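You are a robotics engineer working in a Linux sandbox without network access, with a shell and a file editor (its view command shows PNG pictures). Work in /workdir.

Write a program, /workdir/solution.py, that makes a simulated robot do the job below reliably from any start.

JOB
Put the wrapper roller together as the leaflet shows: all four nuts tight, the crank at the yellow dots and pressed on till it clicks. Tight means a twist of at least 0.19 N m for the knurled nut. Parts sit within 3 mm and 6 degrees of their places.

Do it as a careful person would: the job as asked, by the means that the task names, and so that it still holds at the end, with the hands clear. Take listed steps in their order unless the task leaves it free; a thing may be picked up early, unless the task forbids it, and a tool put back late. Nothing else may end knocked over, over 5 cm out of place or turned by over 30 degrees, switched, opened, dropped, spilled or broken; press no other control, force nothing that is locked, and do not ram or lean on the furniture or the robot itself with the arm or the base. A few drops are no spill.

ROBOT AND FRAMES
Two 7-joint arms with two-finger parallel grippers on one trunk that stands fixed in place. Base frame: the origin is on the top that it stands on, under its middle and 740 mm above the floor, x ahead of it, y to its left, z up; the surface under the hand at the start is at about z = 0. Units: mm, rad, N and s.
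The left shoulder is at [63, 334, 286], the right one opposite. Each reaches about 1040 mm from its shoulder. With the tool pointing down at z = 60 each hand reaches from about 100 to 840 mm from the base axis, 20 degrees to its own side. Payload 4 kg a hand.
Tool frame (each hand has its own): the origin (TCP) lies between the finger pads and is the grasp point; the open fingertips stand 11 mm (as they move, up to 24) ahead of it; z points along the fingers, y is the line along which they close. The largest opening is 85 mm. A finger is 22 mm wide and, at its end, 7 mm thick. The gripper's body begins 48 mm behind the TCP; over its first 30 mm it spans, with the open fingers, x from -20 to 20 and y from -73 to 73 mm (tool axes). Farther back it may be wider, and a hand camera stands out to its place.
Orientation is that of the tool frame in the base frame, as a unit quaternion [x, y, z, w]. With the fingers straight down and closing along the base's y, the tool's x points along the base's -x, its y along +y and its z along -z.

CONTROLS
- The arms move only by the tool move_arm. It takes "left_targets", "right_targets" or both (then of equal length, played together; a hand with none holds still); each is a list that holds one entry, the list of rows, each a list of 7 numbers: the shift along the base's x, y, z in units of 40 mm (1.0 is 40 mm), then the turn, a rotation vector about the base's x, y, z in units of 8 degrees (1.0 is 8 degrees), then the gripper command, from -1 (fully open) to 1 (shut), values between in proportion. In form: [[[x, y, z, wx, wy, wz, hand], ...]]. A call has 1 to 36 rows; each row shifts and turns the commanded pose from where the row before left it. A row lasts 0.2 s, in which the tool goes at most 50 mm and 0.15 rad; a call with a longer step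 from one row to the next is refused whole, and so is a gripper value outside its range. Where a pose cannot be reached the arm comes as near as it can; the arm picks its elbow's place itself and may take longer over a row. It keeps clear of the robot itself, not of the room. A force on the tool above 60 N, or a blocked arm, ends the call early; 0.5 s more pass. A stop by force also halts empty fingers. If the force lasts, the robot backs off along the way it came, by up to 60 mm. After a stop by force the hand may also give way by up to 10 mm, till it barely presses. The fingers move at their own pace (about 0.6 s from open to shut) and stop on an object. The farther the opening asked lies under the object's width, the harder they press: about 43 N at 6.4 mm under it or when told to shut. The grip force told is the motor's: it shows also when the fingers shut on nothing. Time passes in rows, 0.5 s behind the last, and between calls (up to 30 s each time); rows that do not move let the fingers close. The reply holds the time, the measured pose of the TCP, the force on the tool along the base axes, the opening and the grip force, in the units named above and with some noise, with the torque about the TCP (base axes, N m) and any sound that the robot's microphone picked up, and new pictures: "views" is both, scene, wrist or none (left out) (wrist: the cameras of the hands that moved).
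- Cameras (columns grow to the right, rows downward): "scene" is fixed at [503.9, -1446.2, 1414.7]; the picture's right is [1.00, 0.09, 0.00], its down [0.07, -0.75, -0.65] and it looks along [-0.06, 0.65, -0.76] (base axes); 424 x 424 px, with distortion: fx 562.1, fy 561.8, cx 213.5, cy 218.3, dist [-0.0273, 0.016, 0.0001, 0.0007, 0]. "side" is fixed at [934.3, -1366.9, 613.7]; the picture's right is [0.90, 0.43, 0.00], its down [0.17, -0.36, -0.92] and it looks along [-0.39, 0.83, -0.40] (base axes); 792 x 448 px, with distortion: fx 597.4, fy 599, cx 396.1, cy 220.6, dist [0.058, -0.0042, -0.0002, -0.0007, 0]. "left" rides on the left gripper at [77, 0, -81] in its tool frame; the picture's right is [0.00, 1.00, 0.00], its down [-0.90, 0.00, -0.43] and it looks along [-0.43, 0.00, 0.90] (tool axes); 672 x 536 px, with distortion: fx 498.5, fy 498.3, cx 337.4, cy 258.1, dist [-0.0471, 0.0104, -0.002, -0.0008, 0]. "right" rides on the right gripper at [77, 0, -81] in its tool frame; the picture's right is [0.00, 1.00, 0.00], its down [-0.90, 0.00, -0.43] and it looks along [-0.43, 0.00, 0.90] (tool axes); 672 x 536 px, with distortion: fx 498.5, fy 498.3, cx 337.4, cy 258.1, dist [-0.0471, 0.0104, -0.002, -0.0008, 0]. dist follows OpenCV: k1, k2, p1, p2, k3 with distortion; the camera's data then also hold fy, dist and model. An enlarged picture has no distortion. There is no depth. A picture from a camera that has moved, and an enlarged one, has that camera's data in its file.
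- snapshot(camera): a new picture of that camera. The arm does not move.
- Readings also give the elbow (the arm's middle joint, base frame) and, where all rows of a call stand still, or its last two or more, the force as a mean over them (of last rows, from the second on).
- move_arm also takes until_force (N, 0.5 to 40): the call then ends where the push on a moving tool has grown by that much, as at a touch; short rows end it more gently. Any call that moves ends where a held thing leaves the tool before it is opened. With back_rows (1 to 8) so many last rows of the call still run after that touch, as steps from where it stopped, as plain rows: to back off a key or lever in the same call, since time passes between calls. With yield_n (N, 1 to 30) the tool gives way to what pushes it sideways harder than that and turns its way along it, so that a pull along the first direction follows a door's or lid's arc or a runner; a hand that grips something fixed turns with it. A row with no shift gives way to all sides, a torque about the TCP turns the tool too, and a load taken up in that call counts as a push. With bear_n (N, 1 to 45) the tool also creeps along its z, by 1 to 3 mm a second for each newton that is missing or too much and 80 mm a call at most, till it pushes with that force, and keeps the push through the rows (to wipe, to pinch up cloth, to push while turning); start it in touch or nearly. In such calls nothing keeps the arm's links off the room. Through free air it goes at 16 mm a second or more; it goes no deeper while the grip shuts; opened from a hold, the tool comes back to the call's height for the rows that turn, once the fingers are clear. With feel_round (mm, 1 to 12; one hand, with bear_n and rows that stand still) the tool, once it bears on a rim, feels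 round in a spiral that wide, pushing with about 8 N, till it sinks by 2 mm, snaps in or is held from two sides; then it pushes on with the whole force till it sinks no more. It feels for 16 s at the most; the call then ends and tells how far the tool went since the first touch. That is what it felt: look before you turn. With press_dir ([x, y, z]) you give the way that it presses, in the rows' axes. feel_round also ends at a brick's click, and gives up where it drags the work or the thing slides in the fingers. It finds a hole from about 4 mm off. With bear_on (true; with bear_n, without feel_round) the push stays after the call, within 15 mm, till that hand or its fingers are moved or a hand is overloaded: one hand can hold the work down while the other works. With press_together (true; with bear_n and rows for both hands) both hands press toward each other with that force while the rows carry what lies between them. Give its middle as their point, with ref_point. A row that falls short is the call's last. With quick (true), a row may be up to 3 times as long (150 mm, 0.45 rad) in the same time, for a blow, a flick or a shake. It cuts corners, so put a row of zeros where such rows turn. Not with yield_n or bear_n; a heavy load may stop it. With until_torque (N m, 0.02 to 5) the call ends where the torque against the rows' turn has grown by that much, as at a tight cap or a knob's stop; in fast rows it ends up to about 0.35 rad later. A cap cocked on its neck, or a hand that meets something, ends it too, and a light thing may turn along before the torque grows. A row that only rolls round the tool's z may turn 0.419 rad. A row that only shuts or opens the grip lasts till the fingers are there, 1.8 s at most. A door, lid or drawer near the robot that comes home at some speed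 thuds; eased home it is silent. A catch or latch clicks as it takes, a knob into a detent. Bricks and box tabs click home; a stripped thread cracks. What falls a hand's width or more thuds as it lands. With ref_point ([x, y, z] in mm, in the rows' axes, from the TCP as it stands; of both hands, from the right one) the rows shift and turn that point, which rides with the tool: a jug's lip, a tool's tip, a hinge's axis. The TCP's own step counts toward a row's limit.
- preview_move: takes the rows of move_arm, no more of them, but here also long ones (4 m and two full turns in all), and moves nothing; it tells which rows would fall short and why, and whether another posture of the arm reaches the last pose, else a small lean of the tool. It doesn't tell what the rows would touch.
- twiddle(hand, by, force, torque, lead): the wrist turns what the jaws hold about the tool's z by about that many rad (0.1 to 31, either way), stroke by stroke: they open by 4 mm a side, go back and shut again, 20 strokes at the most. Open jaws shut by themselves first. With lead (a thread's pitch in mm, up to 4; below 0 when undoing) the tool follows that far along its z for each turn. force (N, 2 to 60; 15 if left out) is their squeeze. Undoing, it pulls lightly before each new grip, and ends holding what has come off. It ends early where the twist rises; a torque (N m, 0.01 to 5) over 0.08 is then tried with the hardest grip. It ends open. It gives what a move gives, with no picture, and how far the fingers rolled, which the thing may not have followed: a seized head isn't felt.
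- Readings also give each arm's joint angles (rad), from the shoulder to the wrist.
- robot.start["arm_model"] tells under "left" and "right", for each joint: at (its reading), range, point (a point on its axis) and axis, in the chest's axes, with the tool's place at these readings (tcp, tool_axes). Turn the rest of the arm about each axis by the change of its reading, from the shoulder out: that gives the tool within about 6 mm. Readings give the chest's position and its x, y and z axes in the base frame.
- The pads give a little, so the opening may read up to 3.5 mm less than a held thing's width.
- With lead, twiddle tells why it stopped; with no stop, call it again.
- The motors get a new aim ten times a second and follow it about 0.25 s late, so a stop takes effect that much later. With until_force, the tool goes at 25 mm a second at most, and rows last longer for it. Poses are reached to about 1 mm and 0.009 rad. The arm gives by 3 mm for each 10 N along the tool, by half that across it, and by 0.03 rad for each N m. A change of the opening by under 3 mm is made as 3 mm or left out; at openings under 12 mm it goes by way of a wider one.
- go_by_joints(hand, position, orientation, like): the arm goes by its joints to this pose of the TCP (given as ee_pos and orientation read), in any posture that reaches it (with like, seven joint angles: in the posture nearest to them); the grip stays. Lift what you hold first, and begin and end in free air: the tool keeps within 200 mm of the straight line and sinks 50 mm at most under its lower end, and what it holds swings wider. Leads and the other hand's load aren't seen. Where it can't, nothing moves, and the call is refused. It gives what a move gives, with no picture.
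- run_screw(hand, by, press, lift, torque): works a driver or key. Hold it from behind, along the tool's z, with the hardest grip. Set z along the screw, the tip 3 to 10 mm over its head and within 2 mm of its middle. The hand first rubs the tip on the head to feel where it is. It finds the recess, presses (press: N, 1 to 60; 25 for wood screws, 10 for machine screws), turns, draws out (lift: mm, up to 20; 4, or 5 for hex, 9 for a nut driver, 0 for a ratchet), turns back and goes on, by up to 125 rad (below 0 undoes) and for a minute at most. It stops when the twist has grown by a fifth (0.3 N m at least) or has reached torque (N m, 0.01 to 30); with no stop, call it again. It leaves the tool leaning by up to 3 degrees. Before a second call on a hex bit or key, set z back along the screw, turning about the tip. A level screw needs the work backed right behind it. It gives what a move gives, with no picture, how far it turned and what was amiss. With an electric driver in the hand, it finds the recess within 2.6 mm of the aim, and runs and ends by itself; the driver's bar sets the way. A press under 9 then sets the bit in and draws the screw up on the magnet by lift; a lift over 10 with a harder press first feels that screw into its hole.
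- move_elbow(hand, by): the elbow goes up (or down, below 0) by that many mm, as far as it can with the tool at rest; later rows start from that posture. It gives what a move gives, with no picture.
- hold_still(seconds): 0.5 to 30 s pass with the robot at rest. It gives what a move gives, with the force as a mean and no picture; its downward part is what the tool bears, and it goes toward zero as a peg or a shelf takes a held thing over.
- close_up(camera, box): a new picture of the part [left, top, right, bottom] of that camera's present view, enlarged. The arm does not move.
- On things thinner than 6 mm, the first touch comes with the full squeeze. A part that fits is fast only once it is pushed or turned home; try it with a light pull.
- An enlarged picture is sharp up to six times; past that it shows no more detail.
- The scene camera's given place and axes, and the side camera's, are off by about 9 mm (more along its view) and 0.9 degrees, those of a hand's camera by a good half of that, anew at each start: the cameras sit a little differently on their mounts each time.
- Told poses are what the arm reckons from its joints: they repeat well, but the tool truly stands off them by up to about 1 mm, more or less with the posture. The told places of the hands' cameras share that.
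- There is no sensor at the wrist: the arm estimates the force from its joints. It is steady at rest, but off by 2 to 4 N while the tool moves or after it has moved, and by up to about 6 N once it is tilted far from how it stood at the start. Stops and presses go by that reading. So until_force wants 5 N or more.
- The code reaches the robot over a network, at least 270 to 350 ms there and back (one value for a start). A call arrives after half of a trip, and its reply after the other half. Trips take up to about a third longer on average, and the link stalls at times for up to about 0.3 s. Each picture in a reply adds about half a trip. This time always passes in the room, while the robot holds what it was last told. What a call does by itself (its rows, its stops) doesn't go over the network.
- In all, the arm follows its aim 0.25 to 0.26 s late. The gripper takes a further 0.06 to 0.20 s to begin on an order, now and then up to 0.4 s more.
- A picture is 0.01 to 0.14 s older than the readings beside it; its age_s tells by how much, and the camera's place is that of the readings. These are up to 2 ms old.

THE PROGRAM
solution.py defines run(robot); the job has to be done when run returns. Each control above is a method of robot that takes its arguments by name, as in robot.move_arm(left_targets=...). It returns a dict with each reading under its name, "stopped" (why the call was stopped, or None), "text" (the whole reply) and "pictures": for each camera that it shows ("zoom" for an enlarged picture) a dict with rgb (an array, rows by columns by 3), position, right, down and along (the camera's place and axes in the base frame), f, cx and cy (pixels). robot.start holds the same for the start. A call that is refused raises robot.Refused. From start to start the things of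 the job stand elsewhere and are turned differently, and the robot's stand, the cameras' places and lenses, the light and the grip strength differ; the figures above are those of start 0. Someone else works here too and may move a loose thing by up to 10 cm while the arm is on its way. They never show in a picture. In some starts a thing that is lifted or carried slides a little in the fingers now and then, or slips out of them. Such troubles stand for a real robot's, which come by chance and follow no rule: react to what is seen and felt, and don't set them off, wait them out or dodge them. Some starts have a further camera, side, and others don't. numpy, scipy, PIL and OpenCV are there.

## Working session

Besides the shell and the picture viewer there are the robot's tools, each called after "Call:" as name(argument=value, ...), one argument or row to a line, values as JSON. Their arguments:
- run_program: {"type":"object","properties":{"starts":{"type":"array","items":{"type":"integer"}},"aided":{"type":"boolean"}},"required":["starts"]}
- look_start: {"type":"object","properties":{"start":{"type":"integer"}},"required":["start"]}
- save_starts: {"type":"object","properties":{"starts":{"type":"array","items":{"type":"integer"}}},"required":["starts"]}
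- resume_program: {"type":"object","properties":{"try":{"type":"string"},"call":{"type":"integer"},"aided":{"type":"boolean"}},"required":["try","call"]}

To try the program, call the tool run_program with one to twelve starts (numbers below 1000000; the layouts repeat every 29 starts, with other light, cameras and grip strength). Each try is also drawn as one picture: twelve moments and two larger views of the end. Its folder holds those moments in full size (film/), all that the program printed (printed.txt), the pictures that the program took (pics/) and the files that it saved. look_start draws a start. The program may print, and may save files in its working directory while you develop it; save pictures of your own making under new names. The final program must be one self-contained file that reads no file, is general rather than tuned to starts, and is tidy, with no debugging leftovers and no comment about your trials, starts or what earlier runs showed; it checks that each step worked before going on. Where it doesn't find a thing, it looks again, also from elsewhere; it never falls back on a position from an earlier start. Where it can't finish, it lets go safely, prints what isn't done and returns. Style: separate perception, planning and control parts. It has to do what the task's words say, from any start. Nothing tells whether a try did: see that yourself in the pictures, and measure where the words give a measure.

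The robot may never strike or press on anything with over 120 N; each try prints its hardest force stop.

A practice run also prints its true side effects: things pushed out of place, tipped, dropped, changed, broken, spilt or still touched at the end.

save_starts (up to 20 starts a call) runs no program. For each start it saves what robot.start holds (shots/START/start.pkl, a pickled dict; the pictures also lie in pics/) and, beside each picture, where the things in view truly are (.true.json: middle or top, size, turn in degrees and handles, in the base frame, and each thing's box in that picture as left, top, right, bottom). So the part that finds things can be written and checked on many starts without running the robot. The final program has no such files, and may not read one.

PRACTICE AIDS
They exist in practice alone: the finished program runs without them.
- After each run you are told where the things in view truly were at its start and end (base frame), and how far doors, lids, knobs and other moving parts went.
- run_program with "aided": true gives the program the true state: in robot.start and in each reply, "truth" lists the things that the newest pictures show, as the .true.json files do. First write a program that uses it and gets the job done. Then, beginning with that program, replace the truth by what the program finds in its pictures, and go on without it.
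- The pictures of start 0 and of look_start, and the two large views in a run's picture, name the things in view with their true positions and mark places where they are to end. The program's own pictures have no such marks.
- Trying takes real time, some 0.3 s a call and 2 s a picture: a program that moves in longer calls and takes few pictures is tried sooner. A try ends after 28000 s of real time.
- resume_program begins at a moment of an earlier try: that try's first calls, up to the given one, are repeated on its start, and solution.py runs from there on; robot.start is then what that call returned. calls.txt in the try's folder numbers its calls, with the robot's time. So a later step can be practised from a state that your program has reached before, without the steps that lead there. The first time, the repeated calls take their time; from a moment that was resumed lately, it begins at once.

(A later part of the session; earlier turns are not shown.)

```bash
cd /workdir; cat src/a_geometry.py src/b_models.py
```

```text
import functools
import itertools
from dataclasses import dataclass, field, replace

import cv2
import numpy as np
from scipy.ndimage import maximum_filter1d
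from scipy.optimize import least_squares
from scipy.spatial import ConvexHull
from scipy.spatial.transform import Rotation

# ======================================================================================
# GEOMETRY: poses are 4 x 4 matrices, lengths are mm, angles are rad
# ======================================================================================

X, Y, Z = np.eye(3)
DEG = np.pi / 180


def log(*words):
    pass


def pose(position=(0, 0, 0), turn=(0, 0, 0)):
    """The pose with this origin and this rotation (a rotation vector or a matrix)."""
    turn = np.asarray(turn, float)
    result = np.eye(4)
    result[:3, :3] = turn if turn.ndim == 2 else cv2.Rodrigues(turn)[0]
    result[:3, 3] = position
    return result


def spin(axis, angle):
    return pose(turn=np.asarray(axis, float) * angle)


def inverse(a):
    return pose(-a[:3, :3].T @ a[:3, 3], a[:3, :3].T)


def place(a, points):
    return np.asarray(points, float) @ a[:3, :3].T + a[:3, 3]


def rotation_between(a, b):
    """The rotation vector, in the base's axes, that turns pose a into pose b."""
    return Rotation.from_matrix(b[:3, :3] @ a[:3, :3].T).as_rotvec()


def pose_error(a, b):
    """The shift and the turn that take pose a to pose b."""
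    return np.r_[b[:3, 3] - a[:3, 3], rotation_between(a, b)]


def heading(a):
    return np.arctan2(a[1, 0], a[0, 0])


def wrap(angle):
    return (angle + np.pi) % (2 * np.pi) - np.pi


def norm(v):
    return np.linalg.norm(v, axis=-1)


def unit(v):
    v = np.asarray(v, float)
    return v / np.maximum(norm(v), 1e-12)[..., None]


def nudged(a, step, about):
    """Pose a, turned by step[3:] about a point and shifted by step[:3]."""
    return pose(about + step[:3], step[3:]) @ pose(-about) @ a


def across(axis):
    """Two unit vectors at right angles to an axis and to each other."""
    first = unit(np.cross(axis, Z if abs(axis[2]) < 0.9 else Y))
    return first, np.cross(axis, first)


def circle(centre, axis, radius, count):
    """Points on a circle, and its direction at each."""
    first, second = across(axis)
    angle = np.arange(count)[:, None] * 2 * np.pi / count
    return (centre + radius * (np.cos(angle) * first + np.sin(angle) * second),
            np.cos(angle) * second - np.sin(angle) * first)


def box(xs, ys, zs):
    return np.array(list(itertools.product(xs, ys, zs)), float)


def prism(xs, profile):
    """A convex (y, z) profile drawn out along x."""
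    return np.array([(x, y, z) for x in xs for y, z in profile], float)


def mirrored(corners, axis):
    return [corners, corners * (1 - 2 * axis)]


class Shape:
    """A rigid thing made of convex blocks and cylinders, with the edges that a camera may see.

    A cylinder is (one end, the other end, radius); a ring is a drawn circle (centre, axis, radius).
    """

    def __init__(self, blocks=(), cylinders=(), rings=(), pitch=1.5):
        self.cylinders = [(np.array(a, float), np.array(b, float), r) for a, b, r in cylinders]
        self.pitch = pitch
        self.pieces = list(blocks) + [
            np.vstack([circle(end, unit(b - a), r, 16)[0] for end in (a, b)]) for a, b, r in self.cylinders]
        faces = [np.unique(ConvexHull(piece).equations.round(6), axis=0) for piece in self.pieces]
        self.planes = np.tile([0, 0, 0, -1.0], (len(faces), max(map(len, faces)), 1))
        for planes, face in zip(self.planes, faces):
            planes[:len(face)] = face
        self.corners = np.vstack(self.pieces)
        self.centre = (self.corners.min(0) + self.corners.max(0)) / 2
        self.radius = norm(self.corners - self.centre).max()
        self.middles = np.array([piece.mean(0) for piece in self.pieces])
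        self.radii = np.array([norm(piece - piece.mean(0)).max() for piece in self.pieces])
        lines = [line for piece, face in zip(blocks, faces) for line in self._creases(piece, face)]
        lines += [circle(np.array(c, float), axis, r, max(12, int(2 * np.pi * r / pitch))) for c, axis, r in rings]
        self.points = np.vstack([p for p, _ in lines] + [np.zeros((0, 3))])
        self.directions = np.vstack([d for _, d in lines] + [np.zeros((0, 3))])

    def _samples(self, a, b):
        count = max(1, int(norm(b - a) / self.pitch))
        share = (np.arange(count)[:, None] + 0.5) / count
        return a + share * (b - a), np.tile(unit(b - a), (count, 1))

    def _creases(self, piece, face):
        """Samples of a block's edges, without those that lie flat against another block."""
        touching = np.abs(piece @ face[:, :3].T + face[:, 3]) < 1e-3
        for i, j in itertools.combinations(range(len(piece)), 2):
            if np.sum(touching[i] & touching[j]) >= 2:
                points, directions = self._samples(piece[i], piece[j])
                probes = circle(np.zeros(3), directions[0], 0.1, 25)[0]
                filled = (self.distance((points[:, None] + probes).reshape(-1, 3)) < 0).reshape(-1, 25).sum(1)
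                keep = (np.abs(filled - 12.5) > 1.2) & (filled < 23)
                yield points[keep], directions[keep]

    def skin(self):
        """Points spread over the surface, for tests of clearance."""
        spacing, layers = np.clip(2.5 * self.pitch, 4, 14), []
        for piece in self.pieces:
            for a, b, c in piece[ConvexHull(piece).simplices]:
                count = int(max(norm(b - a), norm(c - a), norm(c - b)) / spacing) + 1
                i, j = np.array([(i, j) for i in range(count + 1) for j in range(count + 1 - i)]).T[..., None] / count
                layers.append(a + i * (b - a) + j * (c - a))
        points = np.vstack([self.corners] + layers)
        return points[np.unique(np.round(points / (0.7 * spacing)), axis=0, return_index=True)[1]]

    def distance(self, points):
        """A lower bound of how far points lie outside; below 0 inside."""
        return (self.planes[..., :3] @ points.T + self.planes[..., 3:]).max(1).min(0)

    def hides(self, eye, points, margin=-0.15):
        """Which points the shape, grown by a margin, hides from an eye."""
        normals = self.planes[..., :3]
        height = normals @ eye + self.planes[..., 3] - margin * norm(normals)
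        rate = normals @ (points - eye).T
        rate[np.abs(rate) < 1e-9] = 1e-9
        crossing = -height[..., None] / rate
        enter = np.where(rate < 0, crossing, 0).max(1)
        leave = np.where(rate > 0, crossing, 1).min(1)
        return (enter < np.minimum(leave, 1)).any(0)

    def edges(self, eye):
        """The edge samples that an eye sees, with the flanks of the cylinders: (points, directions)."""
        lines = [(self.points, self.directions)]
        for a, b, radius in self.cylinders:
            axis = unit(b - a)
            toward = eye - a - axis * ((eye - a) @ axis)
            cosine = radius / max(norm(toward), 1.01 * radius)
            for side in (-1, 1):
                out = radius * (cosine * unit(toward) + side * np.sqrt(1 - cosine ** 2) * np.cross(axis, unit(toward)))
                lines.append(self._samples(a + out, b + out))
        points, directions = np.vstack([p for p, _ in lines]), np.vstack([d for _, d in lines])
        seen = ~self.hides(eye, points)
        return points[seen], directions[seen]


# ======================================================================================
# MODELS: the parts, the plate and the robot
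# A part's x runs along the rollers and its z up when it is in its place. The plate's
# x points to the yellow dots, and its origin lies on the table under its middle.
# ======================================================================================

PLATE_TOP = 14.0
FRAME_X, ROD_Y, ROD_TOP = 85.0, 30.0, 130.0
PEG_X, PEG_Y, PEG_TOP = 40.0, 55.0, 26.0
DOTS = np.array([(FRAME_X, -62, PLATE_TOP), (FRAME_X, 62, PLATE_TOP)])
FRAME_HEIGHT, SLOT_FLOOR = 88.5, 22.0
BLOCK_HEIGHT, BLOCK_AXIS = 33.0, 25.6
BAR_HEIGHT, NUT_HEIGHT = 12.0, 14.0
THREAD_LENGTH, THREAD_PITCH = 6.0, 1.0
RAMP_LOW, RAMP_HIGH = 35.0, 58.0
SHAFT_END, HUB_DEPTH, CRANK_THROW = 120.0, 14.0, 44.0
CRADLE_AXIS, CRADLE_PITCH = 29.0, 70.0


def plate_shape():
    rods = [(x, y) for x in (-FRAME_X, FRAME_X) for y in (-ROD_Y, ROD_Y)]
    pegs = [(x, y) for x in (-PEG_X, PEG_X) for y in (-PEG_Y, PEG_Y)]
    return Shape([box((-102.6, 102.6), (-79.6, 79.6), (2, PLATE_TOP))],
                 [((*p, PLATE_TOP), (*p, ROD_TOP - 1), 2.9) for p in rods]
                 + [((*p, PLATE_TOP), (*p, PEG_TOP - 1), 4.1) for p in pegs],
                 [(dot, Z, 8.0) for dot in DOTS] + [((*p, PEG_TOP), Z, 3.0) for p in pegs]
                 + [((*p, ROD_TOP), Z, 1.95) for p in rods], pitch=2.5)


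def frame_shape():
    post = prism((-9, 9), [(12.5, 0), (41, 0), (41, FRAME_HEIGHT), (14.5, FRAME_HEIGHT), (12.5, FRAME_HEIGHT - 3)])
    return Shape(mirrored(post, Y) + [box((-9, 9), (-12.5, 12.5), (0, SLOT_FLOOR))],
                 rings=[((0, y, FRAME_HEIGHT), Z, 4.0) for y in (-ROD_Y, ROD_Y)])


def block_shape():
    cheek = prism((-13, 13), [(5.4, 0), (12, 0), (12, BLOCK_HEIGHT), (7.4, BLOCK_HEIGHT), (5.4, BLOCK_HEIGHT - 3)])
    flanges = [f for pair in mirrored(box((9.75, 13), (12, 16.5), (0, BLOCK_HEIGHT)), Y) for f in mirrored(pair, X)]
    return Shape(mirrored(cheek, Y) + flanges + [box((-13, 13), (-5.4, 5.4), (0, BLOCK_AXIS - 5))], pitch=1.2)


def bar_shape():
    return Shape([box((-9, 9), (-41, 41), (0, BAR_HEIGHT))],
                 rings=[((0, y, z), Z, 4.0) for y in (-ROD_Y, ROD_Y) for z in (0, BAR_HEIGHT)])


def nut_shape():
    """A knurled disc on a collar."""
    return Shape(cylinders=[((0, 0, 4), (0, 0, NUT_HEIGHT - 0.3), 12.5), ((0, 0, 0), (0, 0, 4), 7)],
                 rings=[((0, 0, z), Z, r) for z, r in ((NUT_HEIGHT, 12.5), (NUT_HEIGHT, 4.15), (4, 12.8), (0, 7), (0, 4.15))],
                 pitch=0.8)


def ramp_shape():
    return Shape([prism((-66, 66), [(-20, 0), (20, 0), (20, RAMP_HIGH), (-20, RAMP_LOW)])], pitch=2)


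def roller_shape(end):
    """A roller about its axis; its gear is at -x."""
    return Shape(cylinders=[(-69 * X, 69 * X, 16), (-100 * X, (end - 1) * X, 5), (-109 * X, -100 * X, 16.5)],
                 rings=[(x * X, X, r) for x, r in ((-69.3, 16), (69.3, 16), (end, 4), (-100, 16.5), (-109, 16.5))])


def crank_shape():
    """The crank as it hangs, about the mouth of its hub."""
    low = -CRANK_THROW * Z
    return Shape([box((17, 22), (-9, 9), (-CRANK_THROW, 0))],
                 [(0 * X, 22 * X, 10), (low + 17 * X, low + 22 * X, 10), (low + 24 * X, low + 60.5 * X, 10)],
                 [(0 * X, X, 10), (0 * X, X, 5.5), (22 * X, X, 10), (low + 17 * X, X, 10), (low + 24 * X, X, 10),
                  (low + 60.5 * X, X, 10), (low + 62.5 * X, X, 8)], pitch=1.2)


def cradle_shape():
    """The rollers' cradle, about the table point midway between them."""
    half = CRADLE_PITCH / 2
    walls = [box((79.5, 91), (-half - 24.5, half + 24.5), (8, CRADLE_AXIS - 5))]
    walls += [box((79.5, 91), ys, (CRADLE_AXIS - 5, 32))
              for ys in ((-half - 24.5, -half - 6.2), (6.2 - half, half - 6.2), (half + 6.2, half + 24.5))]
    return Shape([box((-100, 100), (-half - 24.5, half + 24.5), (0, 8))] + [w for p in walls for w in mirrored(p, X)],
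                 pitch=2.5)


PLATE, CRADLE = plate_shape(), cradle_shape()
SLAB = Shape(PLATE.pieces[:1], pitch=10)
GEAR = Shape(cylinders=[(-109 * X, -100 * X, 16.5)])
LEAFLET = Shape([prism((-210, 210), [(0, 0), (165, 286), (165, 0)])], pitch=4)
WALL = Shape([box((-900, 900), (165, 300), (0, 900))], pitch=100)
CRADLE_Y, LEAFLET_Y = 165.0, 255.0


@dataclass
class Pinch:
    """Where a part may be gripped: the jaws close along an axis and reach down past a point by some depth."""
    point: tuple
    axis: np.ndarray
    width: float
    depth: float
    cost: float = 0.0


@dataclass
class Part:
    """A kind of part.

    It is sought by patches of its paint, of about this size and up to spread mm from its mark (or else its
    middle), and is taken as found with these shares of its edges and of its paint. It can be fitted after
    each of its turns, and may lie with any of its rests upward. A round part has a spindle.
    """
    shape: Shape
    paint: str
    patch: float
    spread: float
    proof: tuple
    turns: list
    rests: list
    pinches: list
    spindle: np.ndarray = None
    mark: np.ndarray = None

    def __post_init__(self):
        self.mark = self.shape.centre if self.mark is None else self.mark


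def roller_part(end, paint):
    return Part(roller_shape(end), paint, 12, 16, (0.5, 0), NO_TURN, [Z],
                [Pinch((x, 0, 0), Y, 32, 9, abs(x) / 50) for x in (0, -20, 20)], X, -104.5 * X)


NO_TURN, HALF_TURN = [np.eye(4)], [np.eye(4), spin(Z, np.pi)]
ALL_SIDES = [Z, X, Y, -Y, -X, -Z]
RIM = [spin(Z, angle * DEG)[:3, 0] for angle in range(0, 360, 30)]
RAMP_SLOPE = unit([0, RAMP_LOW - RAMP_HIGH, 40])
PARTS = {
    "frame": Part(frame_shape(), "red", 36, 30, (0.65, 0.3), HALF_TURN, ALL_SIDES,
                  [Pinch((0, y, z), axis, width, 15, cost) for y in (-26.75, 26.75) for z, axis, width, cost in
                   ((72, X, 18, 0), (72, Y, 28.5, 0.6), (16, X, 18, 1), (50, Y, 28.5, 1.2))]
                  + [Pinch((0, 0, SLOT_FLOOR / 2), Z, SLOT_FLOOR, 7, 1.2)]),
    "block": Part(block_shape(), "brass", 16, 14, (0.55, 0.15), HALF_TURN, ALL_SIDES,
                  [Pinch((0, 0, BLOCK_HEIGHT / 2), axis, width, 1.5, cost)
                   for axis, width, cost in ((X, 26, 0), (Y, 33, 1), (Z, BLOCK_HEIGHT, 1.5))]),
    "bar": Part(bar_shape(), "black", 18, 35, (0.66, 0.15),
                HALF_TURN + [pose(BAR_HEIGHT * Z, np.pi * Y) @ turn for turn in HALF_TURN], [Z, X, -Z, -X],
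                [Pinch((0, y, 6), X, 18, 4) for y in (-30, 0, 30)]
                + [Pinch((0, y, 6), Z, BAR_HEIGHT, 1, abs(y) / 50) for y in (-25, 0, 25)]),
    "nut": Part(nut_shape(), "hole", 4.5, 7, (0.64, 0.02), [spin(Z, a * DEG) for a in range(0, 360, 30)], [Z, -Z] + RIM,
                [Pinch((0, 0, 9), axis, 25, 7) for axis in RIM[:6]] + [Pinch((0, 0, 9), Y, 25, 2, 0.5)], Z, 9 * Z),
    "ramp": Part(ramp_shape(), "wood", 44, 50, (0.72, 0.6), NO_TURN, [Z, Y, -Y, -RAMP_SLOPE, X, -X],
                 [Pinch((x, 0, RAMP_LOW), Y, 40, 7, abs(x) / 50) for x in (0, -20, 20)]
                 + [Pinch((x, 0, z), axis, width, 0, 1.5 + abs(x) / 100) for x in (0, -45, 45)
                    for z, axis, width in ((18, Y, 40), (23, Z, 46.5), (RAMP_HIGH / 2, Z, RAMP_HIGH))]),
    "drive roller": roller_part(SHAFT_END, "brass"),
    "pressure roller": roller_part(100, "blue"),
    "crank": Part(crank_shape(), "black", 18, 16, (0.58, 0.25), [spin(X, -np.pi / 2), spin(X, np.pi / 2)], [Y, -Y],
                  [Pinch((35, 0, -CRANK_THROW), Z, 20, 8), Pinch((50, 0, -CRANK_THROW), Y, 20, 8),
                   Pinch((50, 0, -CRANK_THROW), Z, 20, 8, 1.5)],
                  mark=np.array([42, 0, -CRANK_THROW])),
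}


@dataclass(eq=False)
class Step:
    """One part going to its seat on the plate.

    It comes from one way, and meets its guides (earlier steps, or else the plate) at entry mm from
    where it is let go; that is its seat, shifted by the release.
    """
    name: str
    kind: str
    seat: np.ndarray
    entry: float
    guides: tuple = ()
    way: tuple = (0, 0, 1)
    release: np.ndarray = field(default_factory=pose)


def leaflet_steps():
    """The steps in the leaflet's order."""
    ends = {"plain": -FRAME_X, "dotted": FRAME_X}
    frame_top = PLATE_TOP + FRAME_HEIGHT
    bar_top = frame_top + BAR_HEIGHT
    steps = [Step(f"{end} frame", "frame", pose((x, 0, PLATE_TOP)), ROD_TOP - PLATE_TOP) for end, x in ends.items()]
    for level, roller, z in (("lower", "drive roller", PLATE_TOP + SLOT_FLOOR),
                             ("upper", "pressure roller", PLATE_TOP + SLOT_FLOOR + BLOCK_HEIGHT)):
        blocks = [Step(f"{level} {end} block", "block", pose((x, 0, z)), frame_top - z, (f"{end} frame",))
                  for end, x in ends.items()]
        steps += blocks + [Step(roller, roller, pose((0, 0, z + BLOCK_AXIS)), BLOCK_HEIGHT - BLOCK_AXIS + 16.5,
                                tuple(block.name for block in blocks))]
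    steps += [Step(f"{end} bar", "bar", pose((x, 0, frame_top)), ROD_TOP - frame_top) for end, x in ends.items()]
    steps += [Step(f"{end} {side} nut", "nut", pose((x, y, bar_top)), ROD_TOP - bar_top - THREAD_LENGTH,
                   release=pose(THREAD_LENGTH * Z))
              for end, x in ends.items() for side, y in (("front", -ROD_Y), ("back", ROD_Y))]
    steps += [Step(f"{side} ramp", "ramp", pose((0, y, PLATE_TOP)) @ spin(Z, turn), 7,
                   release=pose((0, 0, 8), 10 * DEG * X))
              for side, y, turn in (("front", -PEG_Y, 0), ("back", PEG_Y, np.pi))]
    hub = pose((SHAFT_END - HUB_DEPTH, 0, PLATE_TOP + SLOT_FLOOR + BLOCK_AXIS))
    return steps + [Step("crank", "crank", hub, HUB_DEPTH + 2, ("drive roller",), (1, 0, 0))]


STEPS = leaflet_steps()

TOOL_DOWN = pose(turn=np.diag([-1.0, 1, -1]))
FULL_OPENING = 85.0


def tip_reach(opening):
    """How far the fingertips stand ahead of the TCP."""
    return np.sqrt(57.5 ** 2 - (opening / 2 - 5.7) ** 2) - 33.0


@functools.cache
def finger_shape(opening):
    """The fingers and their linkages in the tool frame, at an opening in whole mm."""
    face, tip = opening / 2, tip_reach(opening)
    knuckle = 62 + 11 * np.sqrt(opening / FULL_OPENING)
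    finger = [box((-11, 11), (face, face + 7.5), (tip - 38, tip)),
              box((-11, 11), (face + 7.5, face + 13.5), (tip - 40, tip - 5)),
              prism((-19.5, 19.5), [(face + 1.5, tip - 41), (face + 13, tip - 39), (20, -80), (7, -78)]),
              prism((-13.5, 13.5), [(face + 13, tip - 38), (face + 28, tip - 44), (face + 32, tip - 51),
                                    (knuckle, -73), (knuckle, -92), (30, -92)])]
    return Shape([piece for part in finger for piece in mirrored(part, Y)], pitch=12)


@functools.cache
def hand_shape(opening):
    """The whole gripper with its camera and the wrist."""
    body = [box((-20, 20), (-22, 22), (-80, -50)), box((-26, 26), (-44, 44), (-120, -75)),
            box((35, 97), (-14, 14), (-125, -76)), box((-60, -35), (-16, 16), (-122, -78)),
            box((25, 74), (-49, 49), (-170, -132))]
    return Shape(finger_shape(opening).pieces + body, [(-92 * Z, -145 * Z, 39), (-145 * Z, -355 * Z, 48)], pitch=12)


def stand_shape(shoulders):
    """The robot's fixed parts: the post in its middle and the arms' columns."""
    return Shape([box((-108, 70), (-30, 30), (80, 122))],
                 [((0, 0, 0), (0, 0, 85), 53), ((-4, 0, 110), (-200, 0, 820), 23)]
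                 + [((x, y, 0), (x, y, z + 50), 50) for x, y, z in shoulders], pitch=12)
```

```bash
cd /workdir; cat src/c_perception.py
```

```text
# ======================================================================================
# PERCEPTION: models fitted to the edges in the hand camera's pictures
# ======================================================================================

@dataclass(eq=False)
class Body:
    """A shape at a pose in the base frame."""
    shape: Shape
    pose: np.ndarray
    kind: str = ""

    def centre(self):
        return place(self.pose, self.shape.centre)

    def corners(self):
        return place(self.pose, self.shape.corners)

    def outline(self):
        """The lines that bound the body as seen from above."""
        return ConvexHull(self.corners[:, :2]).equations

    def at(self, new_pose):
        return Body(self.shape, new_pose, self.kind)

    def hides(self, eye, points, margin=-0.15):
        back, rays = inverse(self.pose), unit(points - eye)
        hidden = norm(np.cross(rays, self.centre - eye)) < self.shape.radius + 2 * abs(margin)
        if hidden.any():
            hidden[hidden] = self.shape.hides(place(back, eye), place(back, points[hidden]), margin)
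        return hidden

    def distance(self, points):
        return self.shape.distance(place(inverse(self.pose), points))

    def gap_to(self, other, most=30.0):
        """The distance to another body, as far as it is under the most that matters."""
        small, large = sorted((self, other), key=lambda body: body.shape.radius)
        if norm(small.centre - large.centre) > small.shape.radius + large.shape.radius + most:
            return most
        relative = inverse(large.pose) @ small.pose
        if (large.shape.distance(place(relative, small.shape.middles)) - small.shape.radii).min() > most:
            return most
        return min(most, large.shape.distance(place(relative, small.shape.skin)).min())

    def overlaps(self, other):
        return self.gap_to(other, 0.0) < -2.5


def told_camera(picture):
    u, _, vt = np.linalg.svd(np.array([picture["right"], picture["down"], picture["along"]], float).T)
    return pose(picture["position"], u @ vt)


def direction_bins(normals):
    """Which of eight directions each of some edge normals has."""
    return np.round(np.arctan2(normals[:, 1], normals[:, 0]) * 8 / np.pi).astype(int) % 8


class View:
    """A picture, where it was taken from, and the hand that stood before the lens."""

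    def __init__(self, picture, mount_error, hand):
        self.rgb = np.asarray(picture["rgb"])
        self.size = np.array(self.rgb.shape[1::-1])
        self.told = told_camera(picture)
        self.mount_error = mount_error
        self.hand = hand
        self.traced = (None,)
        self.focal = np.array([picture["f"], picture.get("fy") or picture["f"]])
        self.middle = np.array([picture["cx"], picture["cy"]])
        self.bend = np.zeros(5) if picture.get("dist") is None else np.asarray(picture["dist"], float)

    @property
    def camera(self):
        return self.told @ self.mount_error

    @property
    def eye(self):
        return self.camera[:3, 3]

    def scale(self, point):
        """Pixels for each mm at a point."""
        return self.focal[0] / max((point - self.eye) @ self.camera[:3, 2], 20)

    def project(self, points):
        local = place(inverse(self.camera), points)
        x, y = np.clip(local[..., :2] / np.maximum(local[..., 2:], 1), -1.5, 1.5).T
        k1, k2, p1, p2, k3 = self.bend
        r = x * x + y * y
        gain = 1 + r * (k1 + r * (k2 + r * k3))
        bent = [x * gain + 2 * p1 * x * y + p2 * (r + 2 * x * x), y * gain + p1 * (r + 2 * y * y) + 2 * p2 * x * y]
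        return np.array(bent).T * self.focal + self.middle

    def cast(self, pixels, height):
        """Where the rays through pixels meet a level plane."""
        flat = (np.asarray(pixels, float).reshape(-1, 1, 2) - self.middle) / self.focal
        flat = cv2.undistortPoints(flat, np.eye(3), self.bend).reshape(-1, 2)
        rays = np.c_[flat, np.ones(len(flat))] @ self.camera[:3, :3].T
        return self.eye + rays * ((height - self.eye[2]) / np.minimum(rays[:, 2], -0.05))[:, None]

    def contains(self, pixels, border=3):
        return ((pixels >= border) & (pixels < self.size - border)).all(-1)

    def shows(self, points, blockers=()):
        """Which points lie in the picture with nothing known before them."""
        seen = self.contains(self.project(points))
        for body, margin in [(self.hand, 0.8)] + [(body, -0.15) for body in blockers]:
            if seen.any():
                seen[seen] = ~body.hides(self.eye, points[seen], margin)
        return seen

    def silhouette(self, body):
        mask = np.zeros(self.rgb.shape[:2], np.uint8)
        for piece in body.shape.pieces:
            points = place(body.pose, piece)
            if ((points - self.eye) @ self.camera[:3, 2]).min() > 10:
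                cv2.fillConvexPoly(mask, cv2.convexHull(np.round(self.project(points)).astype(np.int32)), 1)
        return mask > 0

    def smooth(self):
        return cv2.GaussianBlur(self.rgb.astype(np.float32), (0, 0), 0.8)

    def slopes(self):
        return [cv2.Sobel(self.smooth, cv2.CV_32F, dx, 1 - dx, scale=1 / 8) for dx in (1, 0)]

    def grain(self):
        """The slope that the picture's noise alone gives."""
        return max(0.5, float(np.median(norm(self.slopes[0][::3, ::3]))))

    def edge_maps(self):
        """For each of eight directions, how clearly an edge with that normal passes each pixel."""
        gx, gy = self.slopes
        ways = [(np.float32(np.cos(a)), np.float32(np.sin(a))) for a in np.arange(8) * np.pi / 8]
        return [np.clip(((norm(gx * c + gy * s) - 1.5 * norm(gy * c - gx * s)) / self.grain - 1) / 5, 0, 1)
                for c, s in ways]

    def trace(self, body, blockers=(), everywhere=False):
        """The body's edge samples in sight: points, their pixels and the edges' normals in the picture."""
        points, directions = body.shape.edges(place(inverse(body.pose), self.eye))
        points, directions = place(body.pose, points), directions @ body.pose[:3, :3].T
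        seen = norm(np.cross(directions, unit(points - self.eye))) > 0.2
        if not everywhere:
            seen &= self.shows(points, blockers)
        points, directions = points[seen], directions[seen]
        pixels = self.project(points)
        along = unit(self.project(points + 0.1 * directions) - pixels)
        return points, pixels, along[:, ::-1] * (-1, 1)

    def nearest_edges(self, pixels, normals, reach):
        """For each sample, the offset along its normal to the likeliest edge, and a weight from 0 to 1."""
        steps = np.arange(-np.ceil(reach) - 1, np.ceil(reach) + 2)
        along = normals[:, ::-1] * (1, -1)
        line = pixels[:, None] + steps[:, None] * normals[:, None]
        gx, gy = [sum(cv2.remap(slope, (line + k * along[:, None]).astype(np.float32), None, cv2.INTER_LINEAR)
                      for k in (-1.5, 0, 1.5)) / 3 for slope in self.slopes]
        nx, ny = normals.T[..., None, None]
        strength = norm(gx * nx + gy * ny)
        aligned = np.maximum(strength - 1.5 * norm(gy * nx - gx * ny), 0)
        before, here, after = strength[:, :-2], strength[:, 1:-1], strength[:, 2:]
        peaks = aligned[:, 1:-1] * ((here >= before) & (here >= after))
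        best = (np.sqrt(peaks) * np.exp(-0.5 * (steps[1:-1] / (0.6 * reach + 0.5)) ** 2)).argmax(1)
        a, b, c, peak = (table[np.arange(len(best)), best] for table in (before, here, after, peaks))
        offsets = steps[1:-1][best] + np.clip(0.5 * (a - c) / np.minimum(a - 2 * b + c, -1e-6), -1, 1)
        return offsets, np.clip((peak / self.grain - 1) / 5, 0, 1)

    def pulls(self, body, reach, blockers=()):
        """How the picture pulls on each edge sample: points, pixels per mm of shift, offsets, weights."""
        points, pixels, normals = self.trace(body, blockers)
        if not len(points):
            return points, points, np.zeros(0), np.zeros(0)
        offsets, weights = self.nearest_edges(pixels, normals, reach)
        gains = np.array([((self.project(points + 0.01 * axis) - pixels) * normals).sum(1) / 0.01 for axis in (X, Y, Z)])
        return points, gains.T, offsets, weights

    def support(self, body, blockers=()):
        """The share of the body's edges in sight that the picture bears out; each direction counts alike."""
        _, pixels, normals = self.trace(body, blockers)
        if not len(pixels):
            return 0.0
        slack = max(1.3, 0.45 * self.scale(body.centre))
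        offsets, weights = self.nearest_edges(pixels, normals, slack + 1)
        alike = (np.abs(normals @ normals.T) > 0.92).mean(1)
        return float(np.average(weights * (np.abs(offsets) < slack), weights=1 / (alike + 0.08)))

    def wide_maps(self):
        return np.array([cv2.GaussianBlur(cv2.dilate(m, np.ones((9, 9))), (0, 0), 3) for m in self.edge_maps])

    def evidence(self, body, like):
        """Roughly how well a body lies on the picture's edges, judged by those that show of one nearly like it."""
        if self.traced[0] is not like:
            points, _, normals = self.trace(like)
            self.traced = like, place(inverse(like.pose), points), direction_bins(normals)
        _, points, bins = self.traced
        columns, rows = np.clip(np.round(self.project(place(body.pose, points))).astype(int), 0, self.size - 1).T
        return float(self.wide_maps[bins, rows, columns].sum())

    def sight(self, body, blockers=()):
        """The share of the edges on the body's near side that are in sight."""
        seen = self.shows(self.trace(body, everywhere=True)[0], blockers)
        return float(seen.sum() / max(len(seen), 1))


ON_TABLE = np.array([20, 20, 1e-3, 1e-5, 1e-5, 0.5])


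def refine(views, body, leeway=ON_TABLE, reach=3.0, blockers=(), axes=np.eye(3), rounds=6, about=None):
    """Fit a body to the edges in some views.

    leeway tells how far it may plausibly shift along and turn about the given axes; reach (mm) how far
    the edges are sought at first.
    """
    about, total = body.centre if about is None else about, np.zeros(6)
    to_base = np.kron(np.eye(2), axes)
    for share in np.linspace(0, 1, rounds):
        matrix = np.diag(8.0 / leeway ** 2)
        vector = -matrix @ total
        for view in views:
            pixels = max(reach * view.scale(about), 2.0) ** (1 - share) * 2.0 ** share
            points, gains, offsets, weights = view.pulls(body, pixels, blockers)
            rows = np.c_[gains, np.cross(points - about, gains)] @ to_base
            weights = weights / (1 + (offsets / (0.4 * pixels)) ** 2)
            matrix += rows.T @ (rows * weights[:, None])
            vector += rows.T @ (offsets * weights)
        step = np.linalg.solve(matrix, vector)
        total += step
        body = body.at(nudged(body.pose, to_base @ step, about))
    return body


def find_dots(view):
    """Pixels of the flat yellow spots that are as large and as round as the plate's dots."""
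    r, g, b = view.smooth.transpose(2, 0, 1) + 1
    mask = ((g - b) / r > 0.25) & (g / r > 0.62) & (g / r < 1.05) & (g > 70)
    count, labels, stats, _ = cv2.connectedComponentsWithStats(mask.astype(np.uint8))
    dots = []
    for index in np.flatnonzero((stats[:, 4] > 60) & (stats[:, 4] < 6000)):
        pixels = np.argwhere(labels == index)[:, ::-1]
        spread = 2 * np.sqrt(np.linalg.eigvalsh(np.cov(view.cast(pixels, PLATE_TOP)[:, :2].T)))
        if 6.8 < spread[0] and spread[1] < min(10.5, 1.2 * spread[0]):
            dots.append(pixels.mean(0))
    return dots


def find_plate(view, blockers=()):
    """The plate, from its two dots and its edges, or None."""
    spots = [view.cast(dot, PLATE_TOP)[0] for dot in find_dots(view)]
    found = []
    for first, second in itertools.permutations(spots, 2):
        if abs(norm(second - first) - norm(DOTS[1] - DOTS[0])) < 9:
            turn = spin(Z, np.arctan2(*(second - first)[1::-1]) - np.pi / 2)
            guess = Body(PLATE, pose((first + second) / 2 - place(turn, DOTS.mean(0))) @ turn, "plate")
            loose = refine([view], guess, np.array([20, 20, 10, 0.02, 0.02, 0.5]), 5, blockers, rounds=8)
            found.append((view.support(loose, blockers), len(found), guess))
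    return max(found)[2] if found and max(found)[0] > 0.3 else None


def calibrate(views, plate, blockers):
    """How the camera truly sits on its mount, and the plate, from views of the plate from many sides."""
    leeway = np.array([6, 6, 6, 0.012, 0.012, 0.012, 30, 30, 0.3, 0.2])

    def apply(values):
        for view in views:
            view.mount_error = pose(values[:3], values[3:6])
        return plate.at(pose(values[6:9]) @ plate.pose @ spin(Z, values[9]))

    sightings = [(view, dot) for view in views for dot in find_dots(view)]

    def dot_errors(values):
        dots = place(apply(values).pose, DOTS)
        errors = [min(view.project(dots) - dot, key=norm) for view, dot in sightings]
        return np.concatenate(errors + [values / leeway])

    values = least_squares(dot_errors, np.zeros(10), x_scale=leeway, loss="soft_l1").x
    for reach in (6, 5, 4, 3, 2.5, 2, 2):
        body = apply(values)
        matrix = np.diag(8.0 / leeway ** 2)
        vector = -matrix @ values
        for view in views:
            points, gains, offsets, weights = view.pulls(body, reach, blockers)
            axes = view.camera[:3, :3]
            rows = np.c_[-gains @ axes, -np.cross(points - view.eye, gains) @ axes,
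                         gains, np.cross(points - body.pose[:3, 3], gains)[:, 2]]
            weights = weights / (1 + (offsets / (0.4 * reach)) ** 2)
            matrix += rows.T @ (rows * weights[:, None])
            vector += rows.T @ (offsets * weights)
        values = values + np.linalg.solve(matrix, vector)
    plate = apply(values)
    return views[0].mount_error, plate
```

```bash
cd /workdir; cat src/d_finding.py
```

```text
def plate_grey(views, plate):
    """The plate's colour, against which all other colours are judged."""
    return np.median(np.vstack([v.rgb[v.silhouette(plate) & ~v.silhouette(v.hand)] for v in views]), 0)


def paint_mask(view, paint, grey):
    """The pixels that have one of the parts' colours."""
    hue, depth, light = cv2.cvtColor(view.smooth / grey.astype(np.float32), cv2.COLOR_RGB2HSV).transpose(2, 0, 1)
    if paint == "red":
        return ((hue < 14) | (hue > 345)) & (depth > 0.35)
    if paint == "brass":
        return (hue > 28) & (hue < 72) & ((depth > 0.56) | (hue > 46) & (depth > 0.24) & (light > 1.2))
    if paint == "wood":
        return (hue > 28) & (hue < 42) & (depth > 0.27) & (depth < 0.58)
    if paint == "blue":
        return (hue > 195) & (hue < 245) & (depth > 0.3)
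    if paint == "black":
        return (depth < 0.27) & (light < 0.85)
    size = int(13 * view.scale(view.cast(view.middle, 0)[0])) | 1
    around = cv2.morphologyEx(light, cv2.MORPH_CLOSE, cv2.getStructuringElement(cv2.MORPH_ELLIPSE, (size, size)))
    return (depth < 0.3) & (light < 0.72 * around)


def upward(up):
    """The turn that brings a direction to the top."""
    return pose(turn=Rotation.align_vectors([Z], [up])[0].as_matrix())


def resting(kind, up, spot, yaw):
    """A part on the table with its middle over a spot, and one of its directions upward."""
    shape, turn = PARTS[kind].shape, spin(Z, yaw) @ upward(up)
    shift = np.r_[spot[:2] - place(turn, shape.centre)[:2], -place(turn, shape.corners)[:, 2].min()]
    return Body(shape, pose(shift) @ turn, kind)


def tilt_of(body):
    """How far a part would have to be tipped to lie as it is laid out."""
    return min(np.arccos(np.clip((body.pose @ inverse(turn))[2, 2], -1, 1)) for turn in PARTS[body.kind].turns)


def slide(view, guesses, spread, tolerance):
    """Slide the outlines of some bodies over the picture, up to spread mm; gives them best first."""
    scale = view.scale(guesses[0].centre)
    stride = max(1, int(round(tolerance * scale)))
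    shifts = np.arange(-int(spread * scale / stride), int(spread * scale / stride) + 1) * stride
    maps = np.array([cv2.dilate(m, np.ones((2 * stride - 1,) * 2)) for m in view.edge_maps])
    maps = np.pad(maps - 0.6 * maps.mean(0), ((0, 0), (1, 1), (1, 1)))
    found = []
    for body in guesses:
        _, pixels, normals = view.trace(body, everywhere=True)
        keep = slice(None, None, len(pixels) // 120 + 1)
        which = direction_bins(normals[keep])
        columns, rows = (np.clip(np.round(pixels[keep, i, None] + shifts).astype(int) + 1, 0, view.size[i] + 1)
                         for i in (0, 1))
        scores = maps[which[:, None, None], rows[:, :, None], columns[:, None]].mean(0)
        row, column = np.unravel_index(scores.argmax(), scores.shape)
        spot = view.cast(view.project(body.centre) + shifts[[column, row]], body.centre[2])[0]
        found.append((-scores.max(), len(found), body.at(pose(spot - body.centre) @ body.pose)))
    return [body for _, _, body in sorted(found)]


def best_fit(view, guesses, spread, blockers, leeway=ON_TABLE):
    """The best of some guesses, slid over the picture and refined: (support, body)."""
    tolerance = min(0.065 * guesses[0].shape.radius, 5)
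    fits = [refine([view], guess, leeway, 2 * tolerance + 1, blockers, rounds=5)
            for guess in slide(view, guesses, spread, tolerance)[:4]]
    return max(((view.support(fit, blockers), fit) for fit in fits), key=lambda pair: pair[0])


def stray_paint(view, kind, grey, known):
    """Where a view shows a part's paint, and which pixels lie clear of some known bodies."""
    free = np.ones(view.rgb.shape[:2], np.uint8)
    for body in [view.hand] + known:
        free[view.silhouette(body)] = 0
    return paint_mask(view, PARTS[kind].paint, grey), cv2.erode(free, np.ones((5, 5))) > 0


def find_parts(view, kind, rests, grey, known, allowed):
    """Parts of one kind that a view shows on the table beside the known bodies, at spots that a test allows."""
    part = PARTS[kind]
    painted, free = stray_paint(view, kind, grey, known)
    left = (painted & free).astype(np.float32)
    blur = 0.5 * part.patch * view.scale(view.cast(view.middle, 0)[0])
    found = []
    for _ in range(25):
        _, peak, _, pixel = cv2.minMaxLoc(cv2.GaussianBlur(left, (0, 0), blur))
        if peak < 0.3:
            break
        cv2.circle(left, pixel, int(2.5 * blur), 0, -1)
        fits = []
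        for up in rests:
            symmetry = sum(turn[2, 2] > 0.99 for turn in part.turns) if abs(up[2]) > 0.99 else 1
            guesses = [resting(kind, up, np.zeros(3), yaw) for yaw in np.arange(0, 2 * np.pi / symmetry, 7.5 * DEG)]
            spot = view.cast(pixel, place(guesses[0].pose, part.mark)[2])[0]
            if allowed(spot):
                guesses = [guess.at(pose(spot - place(guess.pose, part.mark)) @ guess.pose) for guess in guesses]
                fits.append(best_fit(view, guesses, part.spread, known))
        support, body = max(fits, key=lambda pair: pair[0], default=(0, None))
        if support > part.proof[0] and view.sight(body, known) > 0.7 and not any(body.overlaps(b) for b in known + found):
            inside = view.silhouette(body) & free
            if np.sum(painted & inside) > part.proof[1] * np.sum(inside):
                found.append(body)
                left[cv2.dilate(inside.astype(np.uint8), np.ones((7, 7))) > 0] = 0
    return found


def joint_fit(views, guess, known, reach):
    """A body fitted freely to several views: (support, body)."""
    body = refine(views, guess, np.r_[[reach] * 3, [reach / guess.shape.radius] * 3], reach, known, rounds=8)
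    sights = np.array([view.sight(body, known) for view in views])
    supports = np.array([view.support(body, known) for view in views])
    return float(sights @ supports / max(sights.sum(), 0.5 * len(views))), body


def paint_points(views, kind, grey, known, centre, count):
    """Points in the room round a centre where several views show a part's paint, each with its best view."""
    part = PARTS[kind]
    pitch = min(part.patch / 2, 6)
    side = np.arange(-140, 141, pitch)
    points = np.stack(np.meshgrid(side + centre[0], side + centre[1], np.arange(5, ROD_TOP, pitch)), -1).reshape(-1, 3)
    alike = [body for body in known if body.kind in PARTS and PARTS[body.kind].paint == part.paint]
    votes = []
    for view in views:
        painted, free = stray_paint(view, kind, grey, alike)
        density = cv2.GaussianBlur((painted & free).astype(np.float32), (0, 0), 0.5 * part.patch * view.scale(centre))
        pixels = view.project(points)
        columns, rows = np.clip(np.round(pixels).astype(int), 0, view.size - 1).T
        votes.append(density[rows, columns] * view.contains(pixels))
    votes = np.array(votes)
    scores = np.sort(votes, 0)[-2:].prod(0) * (0.3 + votes.min(0))
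    likely = np.flatnonzero(scores > 0.01)
    likely = likely[np.argsort(-scores[likely])][:20000]
    likely = likely[np.min([body.distance(points[likely]) for body in known], 0) > 1]
    for _ in range(count):
        if len(likely):
            best = likely[0]
            yield points[best], views[votes[:, best].argmax()]
            likely = likely[norm(points[likely] - points[best]) > 1.2 * part.patch + 6]


def attitudes(kind):
    """Turns that cover all the ways in which a part may lie."""
    part = PARTS[kind]
    count = 130 if part.spindle is None else 50 + 8 * int(part.shape.radius)
    height, angle = 1 - (2 * np.arange(count) + 1) / count, np.arange(count) * np.pi * (3 - np.sqrt(5))
    ups = np.c_[np.sqrt(1 - height ** 2) * np.cos(angle), np.sqrt(1 - height ** 2) * np.sin(angle), height]
    if part.spindle is not None:
        return [inverse(upward(up)) @ upward(part.spindle) for up in ups]
    return [spin(Z, yaw) @ upward(up) for up in [*ups, *part.rests] for yaw in np.arange(0, 360, 18) * DEG]


def look_alikes(body):
    """A part in the same place but turned by quarter turns, as far as it then fills much the same room."""
    mark = PARTS[body.kind].mark
    turned = [body.at(body.pose @ pose(mark, turn) @ pose(-mark)) for turn in Rotation.create_group("O").as_matrix()]
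    return [other for other in turned if body.distance(other.corners).max() < 0.4 * body.shape.radius]


def oddness(body, known):
    """By how many mm a part would have to be sunk into what bears it, or to float above it."""
    solids = [Body(SLAB, other.pose) if other.shape is PLATE else other for other in known]
    bottom = body.corners[:, 2].min()
    sunk = -min([bottom] + [body.gap_to(other, 0.0) for other in solids])
    afloat = min([bottom] + [body.gap_to(other, 8.0) for other in known])
    return max(sunk, min(afloat, 5.0))


def find_fallen(views, kind, grey, known, centre, guesses):
    """A part that lies in any way near a centre, or as one of some guesses has it; None if it is not seen."""
    part, turns = PARTS[kind], attitudes(kind)
    fits = [(0.0, None)]

    def consider(guess, reach):
        support, body = joint_fit(views, joint_fit(views, guess, known, reach)[1], known, 2)
        fits.append((support - 0.08 * max(oddness(body, known) - 1.2, 0), body))
        fits.sort(key=lambda pair: -pair[0])

    for guess in guesses:
        consider(guess, 3)
    for point, view in paint_points(views, kind, grey, known, centre, int(np.clip(8000 / len(turns), 3, 20))):
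        if fits[0][0] > part.proof[0] + 0.05:
            break
        bodies = [Body(part.shape, pose(point - place(turn, part.mark)) @ turn, kind) for turn in turns]
        bodies = [body for body in bodies if body.corners[:, 2].min() > -0.3 * part.spread - 8]
        tolerance = min(0.12 * part.shape.radius, 6)
        for body in slide(view, bodies, 0.7 * part.spread, tolerance)[:len(turns) // 100 + 3]:
            ray = unit(body.centre - view.eye) * part.spread
            shifted = [body.at(pose(share * ray) @ body.pose) for share in np.linspace(-0.8, 0.8, 9)]
            consider(max(shifted, key=lambda guess: sum(other.evidence(guess, body) for other in views)), 1.5 * tolerance)
    for _, body in fits[:2]:
        for guess in look_alikes(body) if body else []:
            consider(guess, 0.15 * part.shape.radius)
    score, body = fits[0]
    log("  fallen", kind, round(score, 2), body and body.centre, body and body.pose[2, :3])
    return settled(body) if score > 0.8 * part.proof[0] else None


def settled(body):
    """A part's measured pose, tidied: a round part turned its usual way up, one on the table laid flat."""
    part = PARTS[body.kind]
    if part.spindle is not None:
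        options = [body.pose @ spin(part.spindle, angle) for angle in np.arange(360) * DEG]
        body = body.at(max(options, key=lambda option: option[2, :3] @ (Z if part.spindle[0] else X)))
    up = max(part.rests, key=lambda up: body.pose[2, :3] @ up)
    flat = resting(body.kind, up, body.centre, heading(body.pose @ inverse(upward(up))))
    return flat if norm(flat.corners - body.corners).max() < 3 else body


def find_leaflet(views, plate):
    """The leaflet on its stand behind the plate."""
    guesses = [Body(LEAFLET, plate.pose @ pose((x, LEAFLET_Y, 0)), "leaflet") for x in range(-120, 121, 8)]
    views = sorted(views, key=lambda view: -view.sight(guesses[len(guesses) // 2]))[:4]

    def evidence(body):
        return sum(view.pulls(body, 4 * view.scale(body.centre))[3].sum() for view in views)

    return refine(views, max(guesses, key=evidence), reach=8)


def find_rollers(view, plate, grey):
    """The cradle and the rollers in it, as far as a view shows them."""
    guesses = [Body(CRADLE, plate.pose @ pose((0, CRADLE_Y, 0)) @ spin(Z, yaw * DEG), "cradle") for yaw in range(-12, 13, 3)]
    support, cradle = best_fit(view, guesses, 60, [])
    berths = [cradle.pose @ pose((0, y * CRADLE_PITCH / 2, CRADLE_AXIS)) @ turn for y in (-1, 1) for turn in HALF_TURN]
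    found = [cradle]
    for kind in ("drive roller", "pressure roller"):
        painted = paint_mask(view, PARTS[kind].paint, grey)
        gears = [painted[view.silhouette(Body(GEAR, berth))] for berth in berths]
        shares = [gear.mean() if len(gear) else 0 for gear in gears]
        guess = Body(PARTS[kind].shape, berths[int(np.argmax(shares))], kind)
        found.append(refine([view], guess, np.array([5, 1, 1e-3, 1e-5, 1e-5, 0.01]), 5, [cradle], guess.pose[:3, :3]))
        if max(shares) < 0.25 or view.support(found[-1], [cradle]) < PARTS[kind].proof[0]:
            found.pop()
    return found if support > 0.4 else []


def sighted(view, body, blockers):
    """A loose part where a view shows it, near where it was thought to be; None if it is not there."""
    for guesses, spread in (([body], 0), ([body.at(nudged(body.pose, np.r_[np.zeros(5), a * DEG], body.centre))
                                           for a in range(-15, 16, 5)], 12)):
        support, seen = best_fit(view, guesses, spread, blockers)
        if support > 0.7 * PARTS[body.kind].proof[0]:
            return seen
    return None


def held_pose(view, expected, blockers):
    """A held part as a view shows it. It can slide and swing between the pads, but hardly across them."""
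    tool = view.hand.pose
    pads = place(tool, 14 * Z)

    def fitted(guess):
        fit = refine([view], guess, np.array([0.7, 0.7, 2, 0.012, 0.08, 0.012]), 2.5, blockers, tool[:3, :3], 8, pads)
        return view.support(fit, blockers), fit

    support, held = fitted(expected)
    slid = [expected.at(nudged(expected.pose, np.r_[tool[:3, :3] @ (x, 0, z), angle * DEG * tool[:3, 1]], pads))
            for x, z, angle in itertools.product(range(-9, 10, 3), range(-6, 13, 3), range(-21, 22, 7))]
    slid.sort(key=lambda guess: -view.evidence(guess, expected))
    rival_support, rival = max(map(fitted, slid[:5]), key=lambda pair: pair[0])
    if rival_support > support + 0.1: log("   rival", round(support, 2), round(rival_support, 2), pose_error(held.pose, rival.pose))
    return rival if rival_support > support + 0.12 else held


def seat_in_view(view, world, step, held):
    """A step's seat as this view shows its guides."""
    blockers = world.bodies() + [held]
    plate = refine([view], world.plate, np.array([1, 1, 0.7, 0.002, 0.002, 0.004]), 1.5,
                   [body for body in blockers if body is not world.plate])
    shift = plate.pose @ inverse(world.plate.pose)
    errors = []
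    for name in step.guides:
        known = world.fitted[name]
        guide = refine([view], known.at(shift @ known.pose), np.array([1, 1, 0.3, 0.005, 0.005, 0.02]), 1.5,
                       [body for body in blockers if body is not known])
        errors.append(place(inverse(plate.pose), guide.pose[:3, 3]) - next(s for s in STEPS if s.name == name).seat[:3, 3])
        log("   guide", errors[-1], rotation_between(known.pose, guide.pose) / DEG, round(view.support(guide, [b for b in blockers if b is not known]), 2))
    log("   plate", plate.pose[:3, 3] - world.plate.pose[:3, 3], rotation_between(world.plate.pose, plate.pose) / DEG,
        round(view.support(plate, [b for b in blockers if b is not world.plate]), 2))
    return plate.pose @ pose(np.mean(errors, 0) * (1, 1, 0) if errors else np.zeros(3)) @ step.seat


def misplacement(body, seat):
    """How far a part is from a seat, as the shift of its middle and the tilt (or turn) that matters."""
    part = PARTS[body.kind]
    shift = body.centre - place(seat, part.shape.centre)
    if part.spindle is not None:
        return shift, np.arccos(np.clip(body.pose[:3, :3] @ part.spindle @ seat[:3, :3] @ part.spindle, -1, 1))
    if body.kind == "crank":
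        return (body.pose - seat)[:3, 3], np.arccos(np.clip(body.pose[:3, 0] @ seat[:3, 0], -1, 1))
    return shift, min(norm(rotation_between(body.pose, seat @ turn)) for turn in part.turns)


def hanging_crank(view, seat, blockers):
    """The crank on its shaft, swung as a view shows it."""
    guesses = [Body(PARTS["crank"].shape, seat @ spin(X, angle * DEG), "crank") for angle in range(-45, 46, 5)]
    fits = [refine([view], guess, np.array([2, 0.5, 0.3, 0.1, 0.005, 0.005]), 3, blockers, seat[:3, :3], 6, seat[:3, 3])
            for guess in guesses]
    return max(fits, key=lambda fit: view.support(fit, blockers))


def covered(view, spots, blockers):
    """On which spots of the table a view would have shown a part."""
    inside = view.contains(view.project(spots), 45) & (unit(view.eye - spots)[:, 2] > 0.65)
    for offset in (0 * Z, (20, 0, 5), (-20, 0, 5), (0, 20, 5), (0, -20, 5)):
        inside &= view.shows(spots + offset + Z, blockers if offset[2] == 0 else ())
    return inside
```

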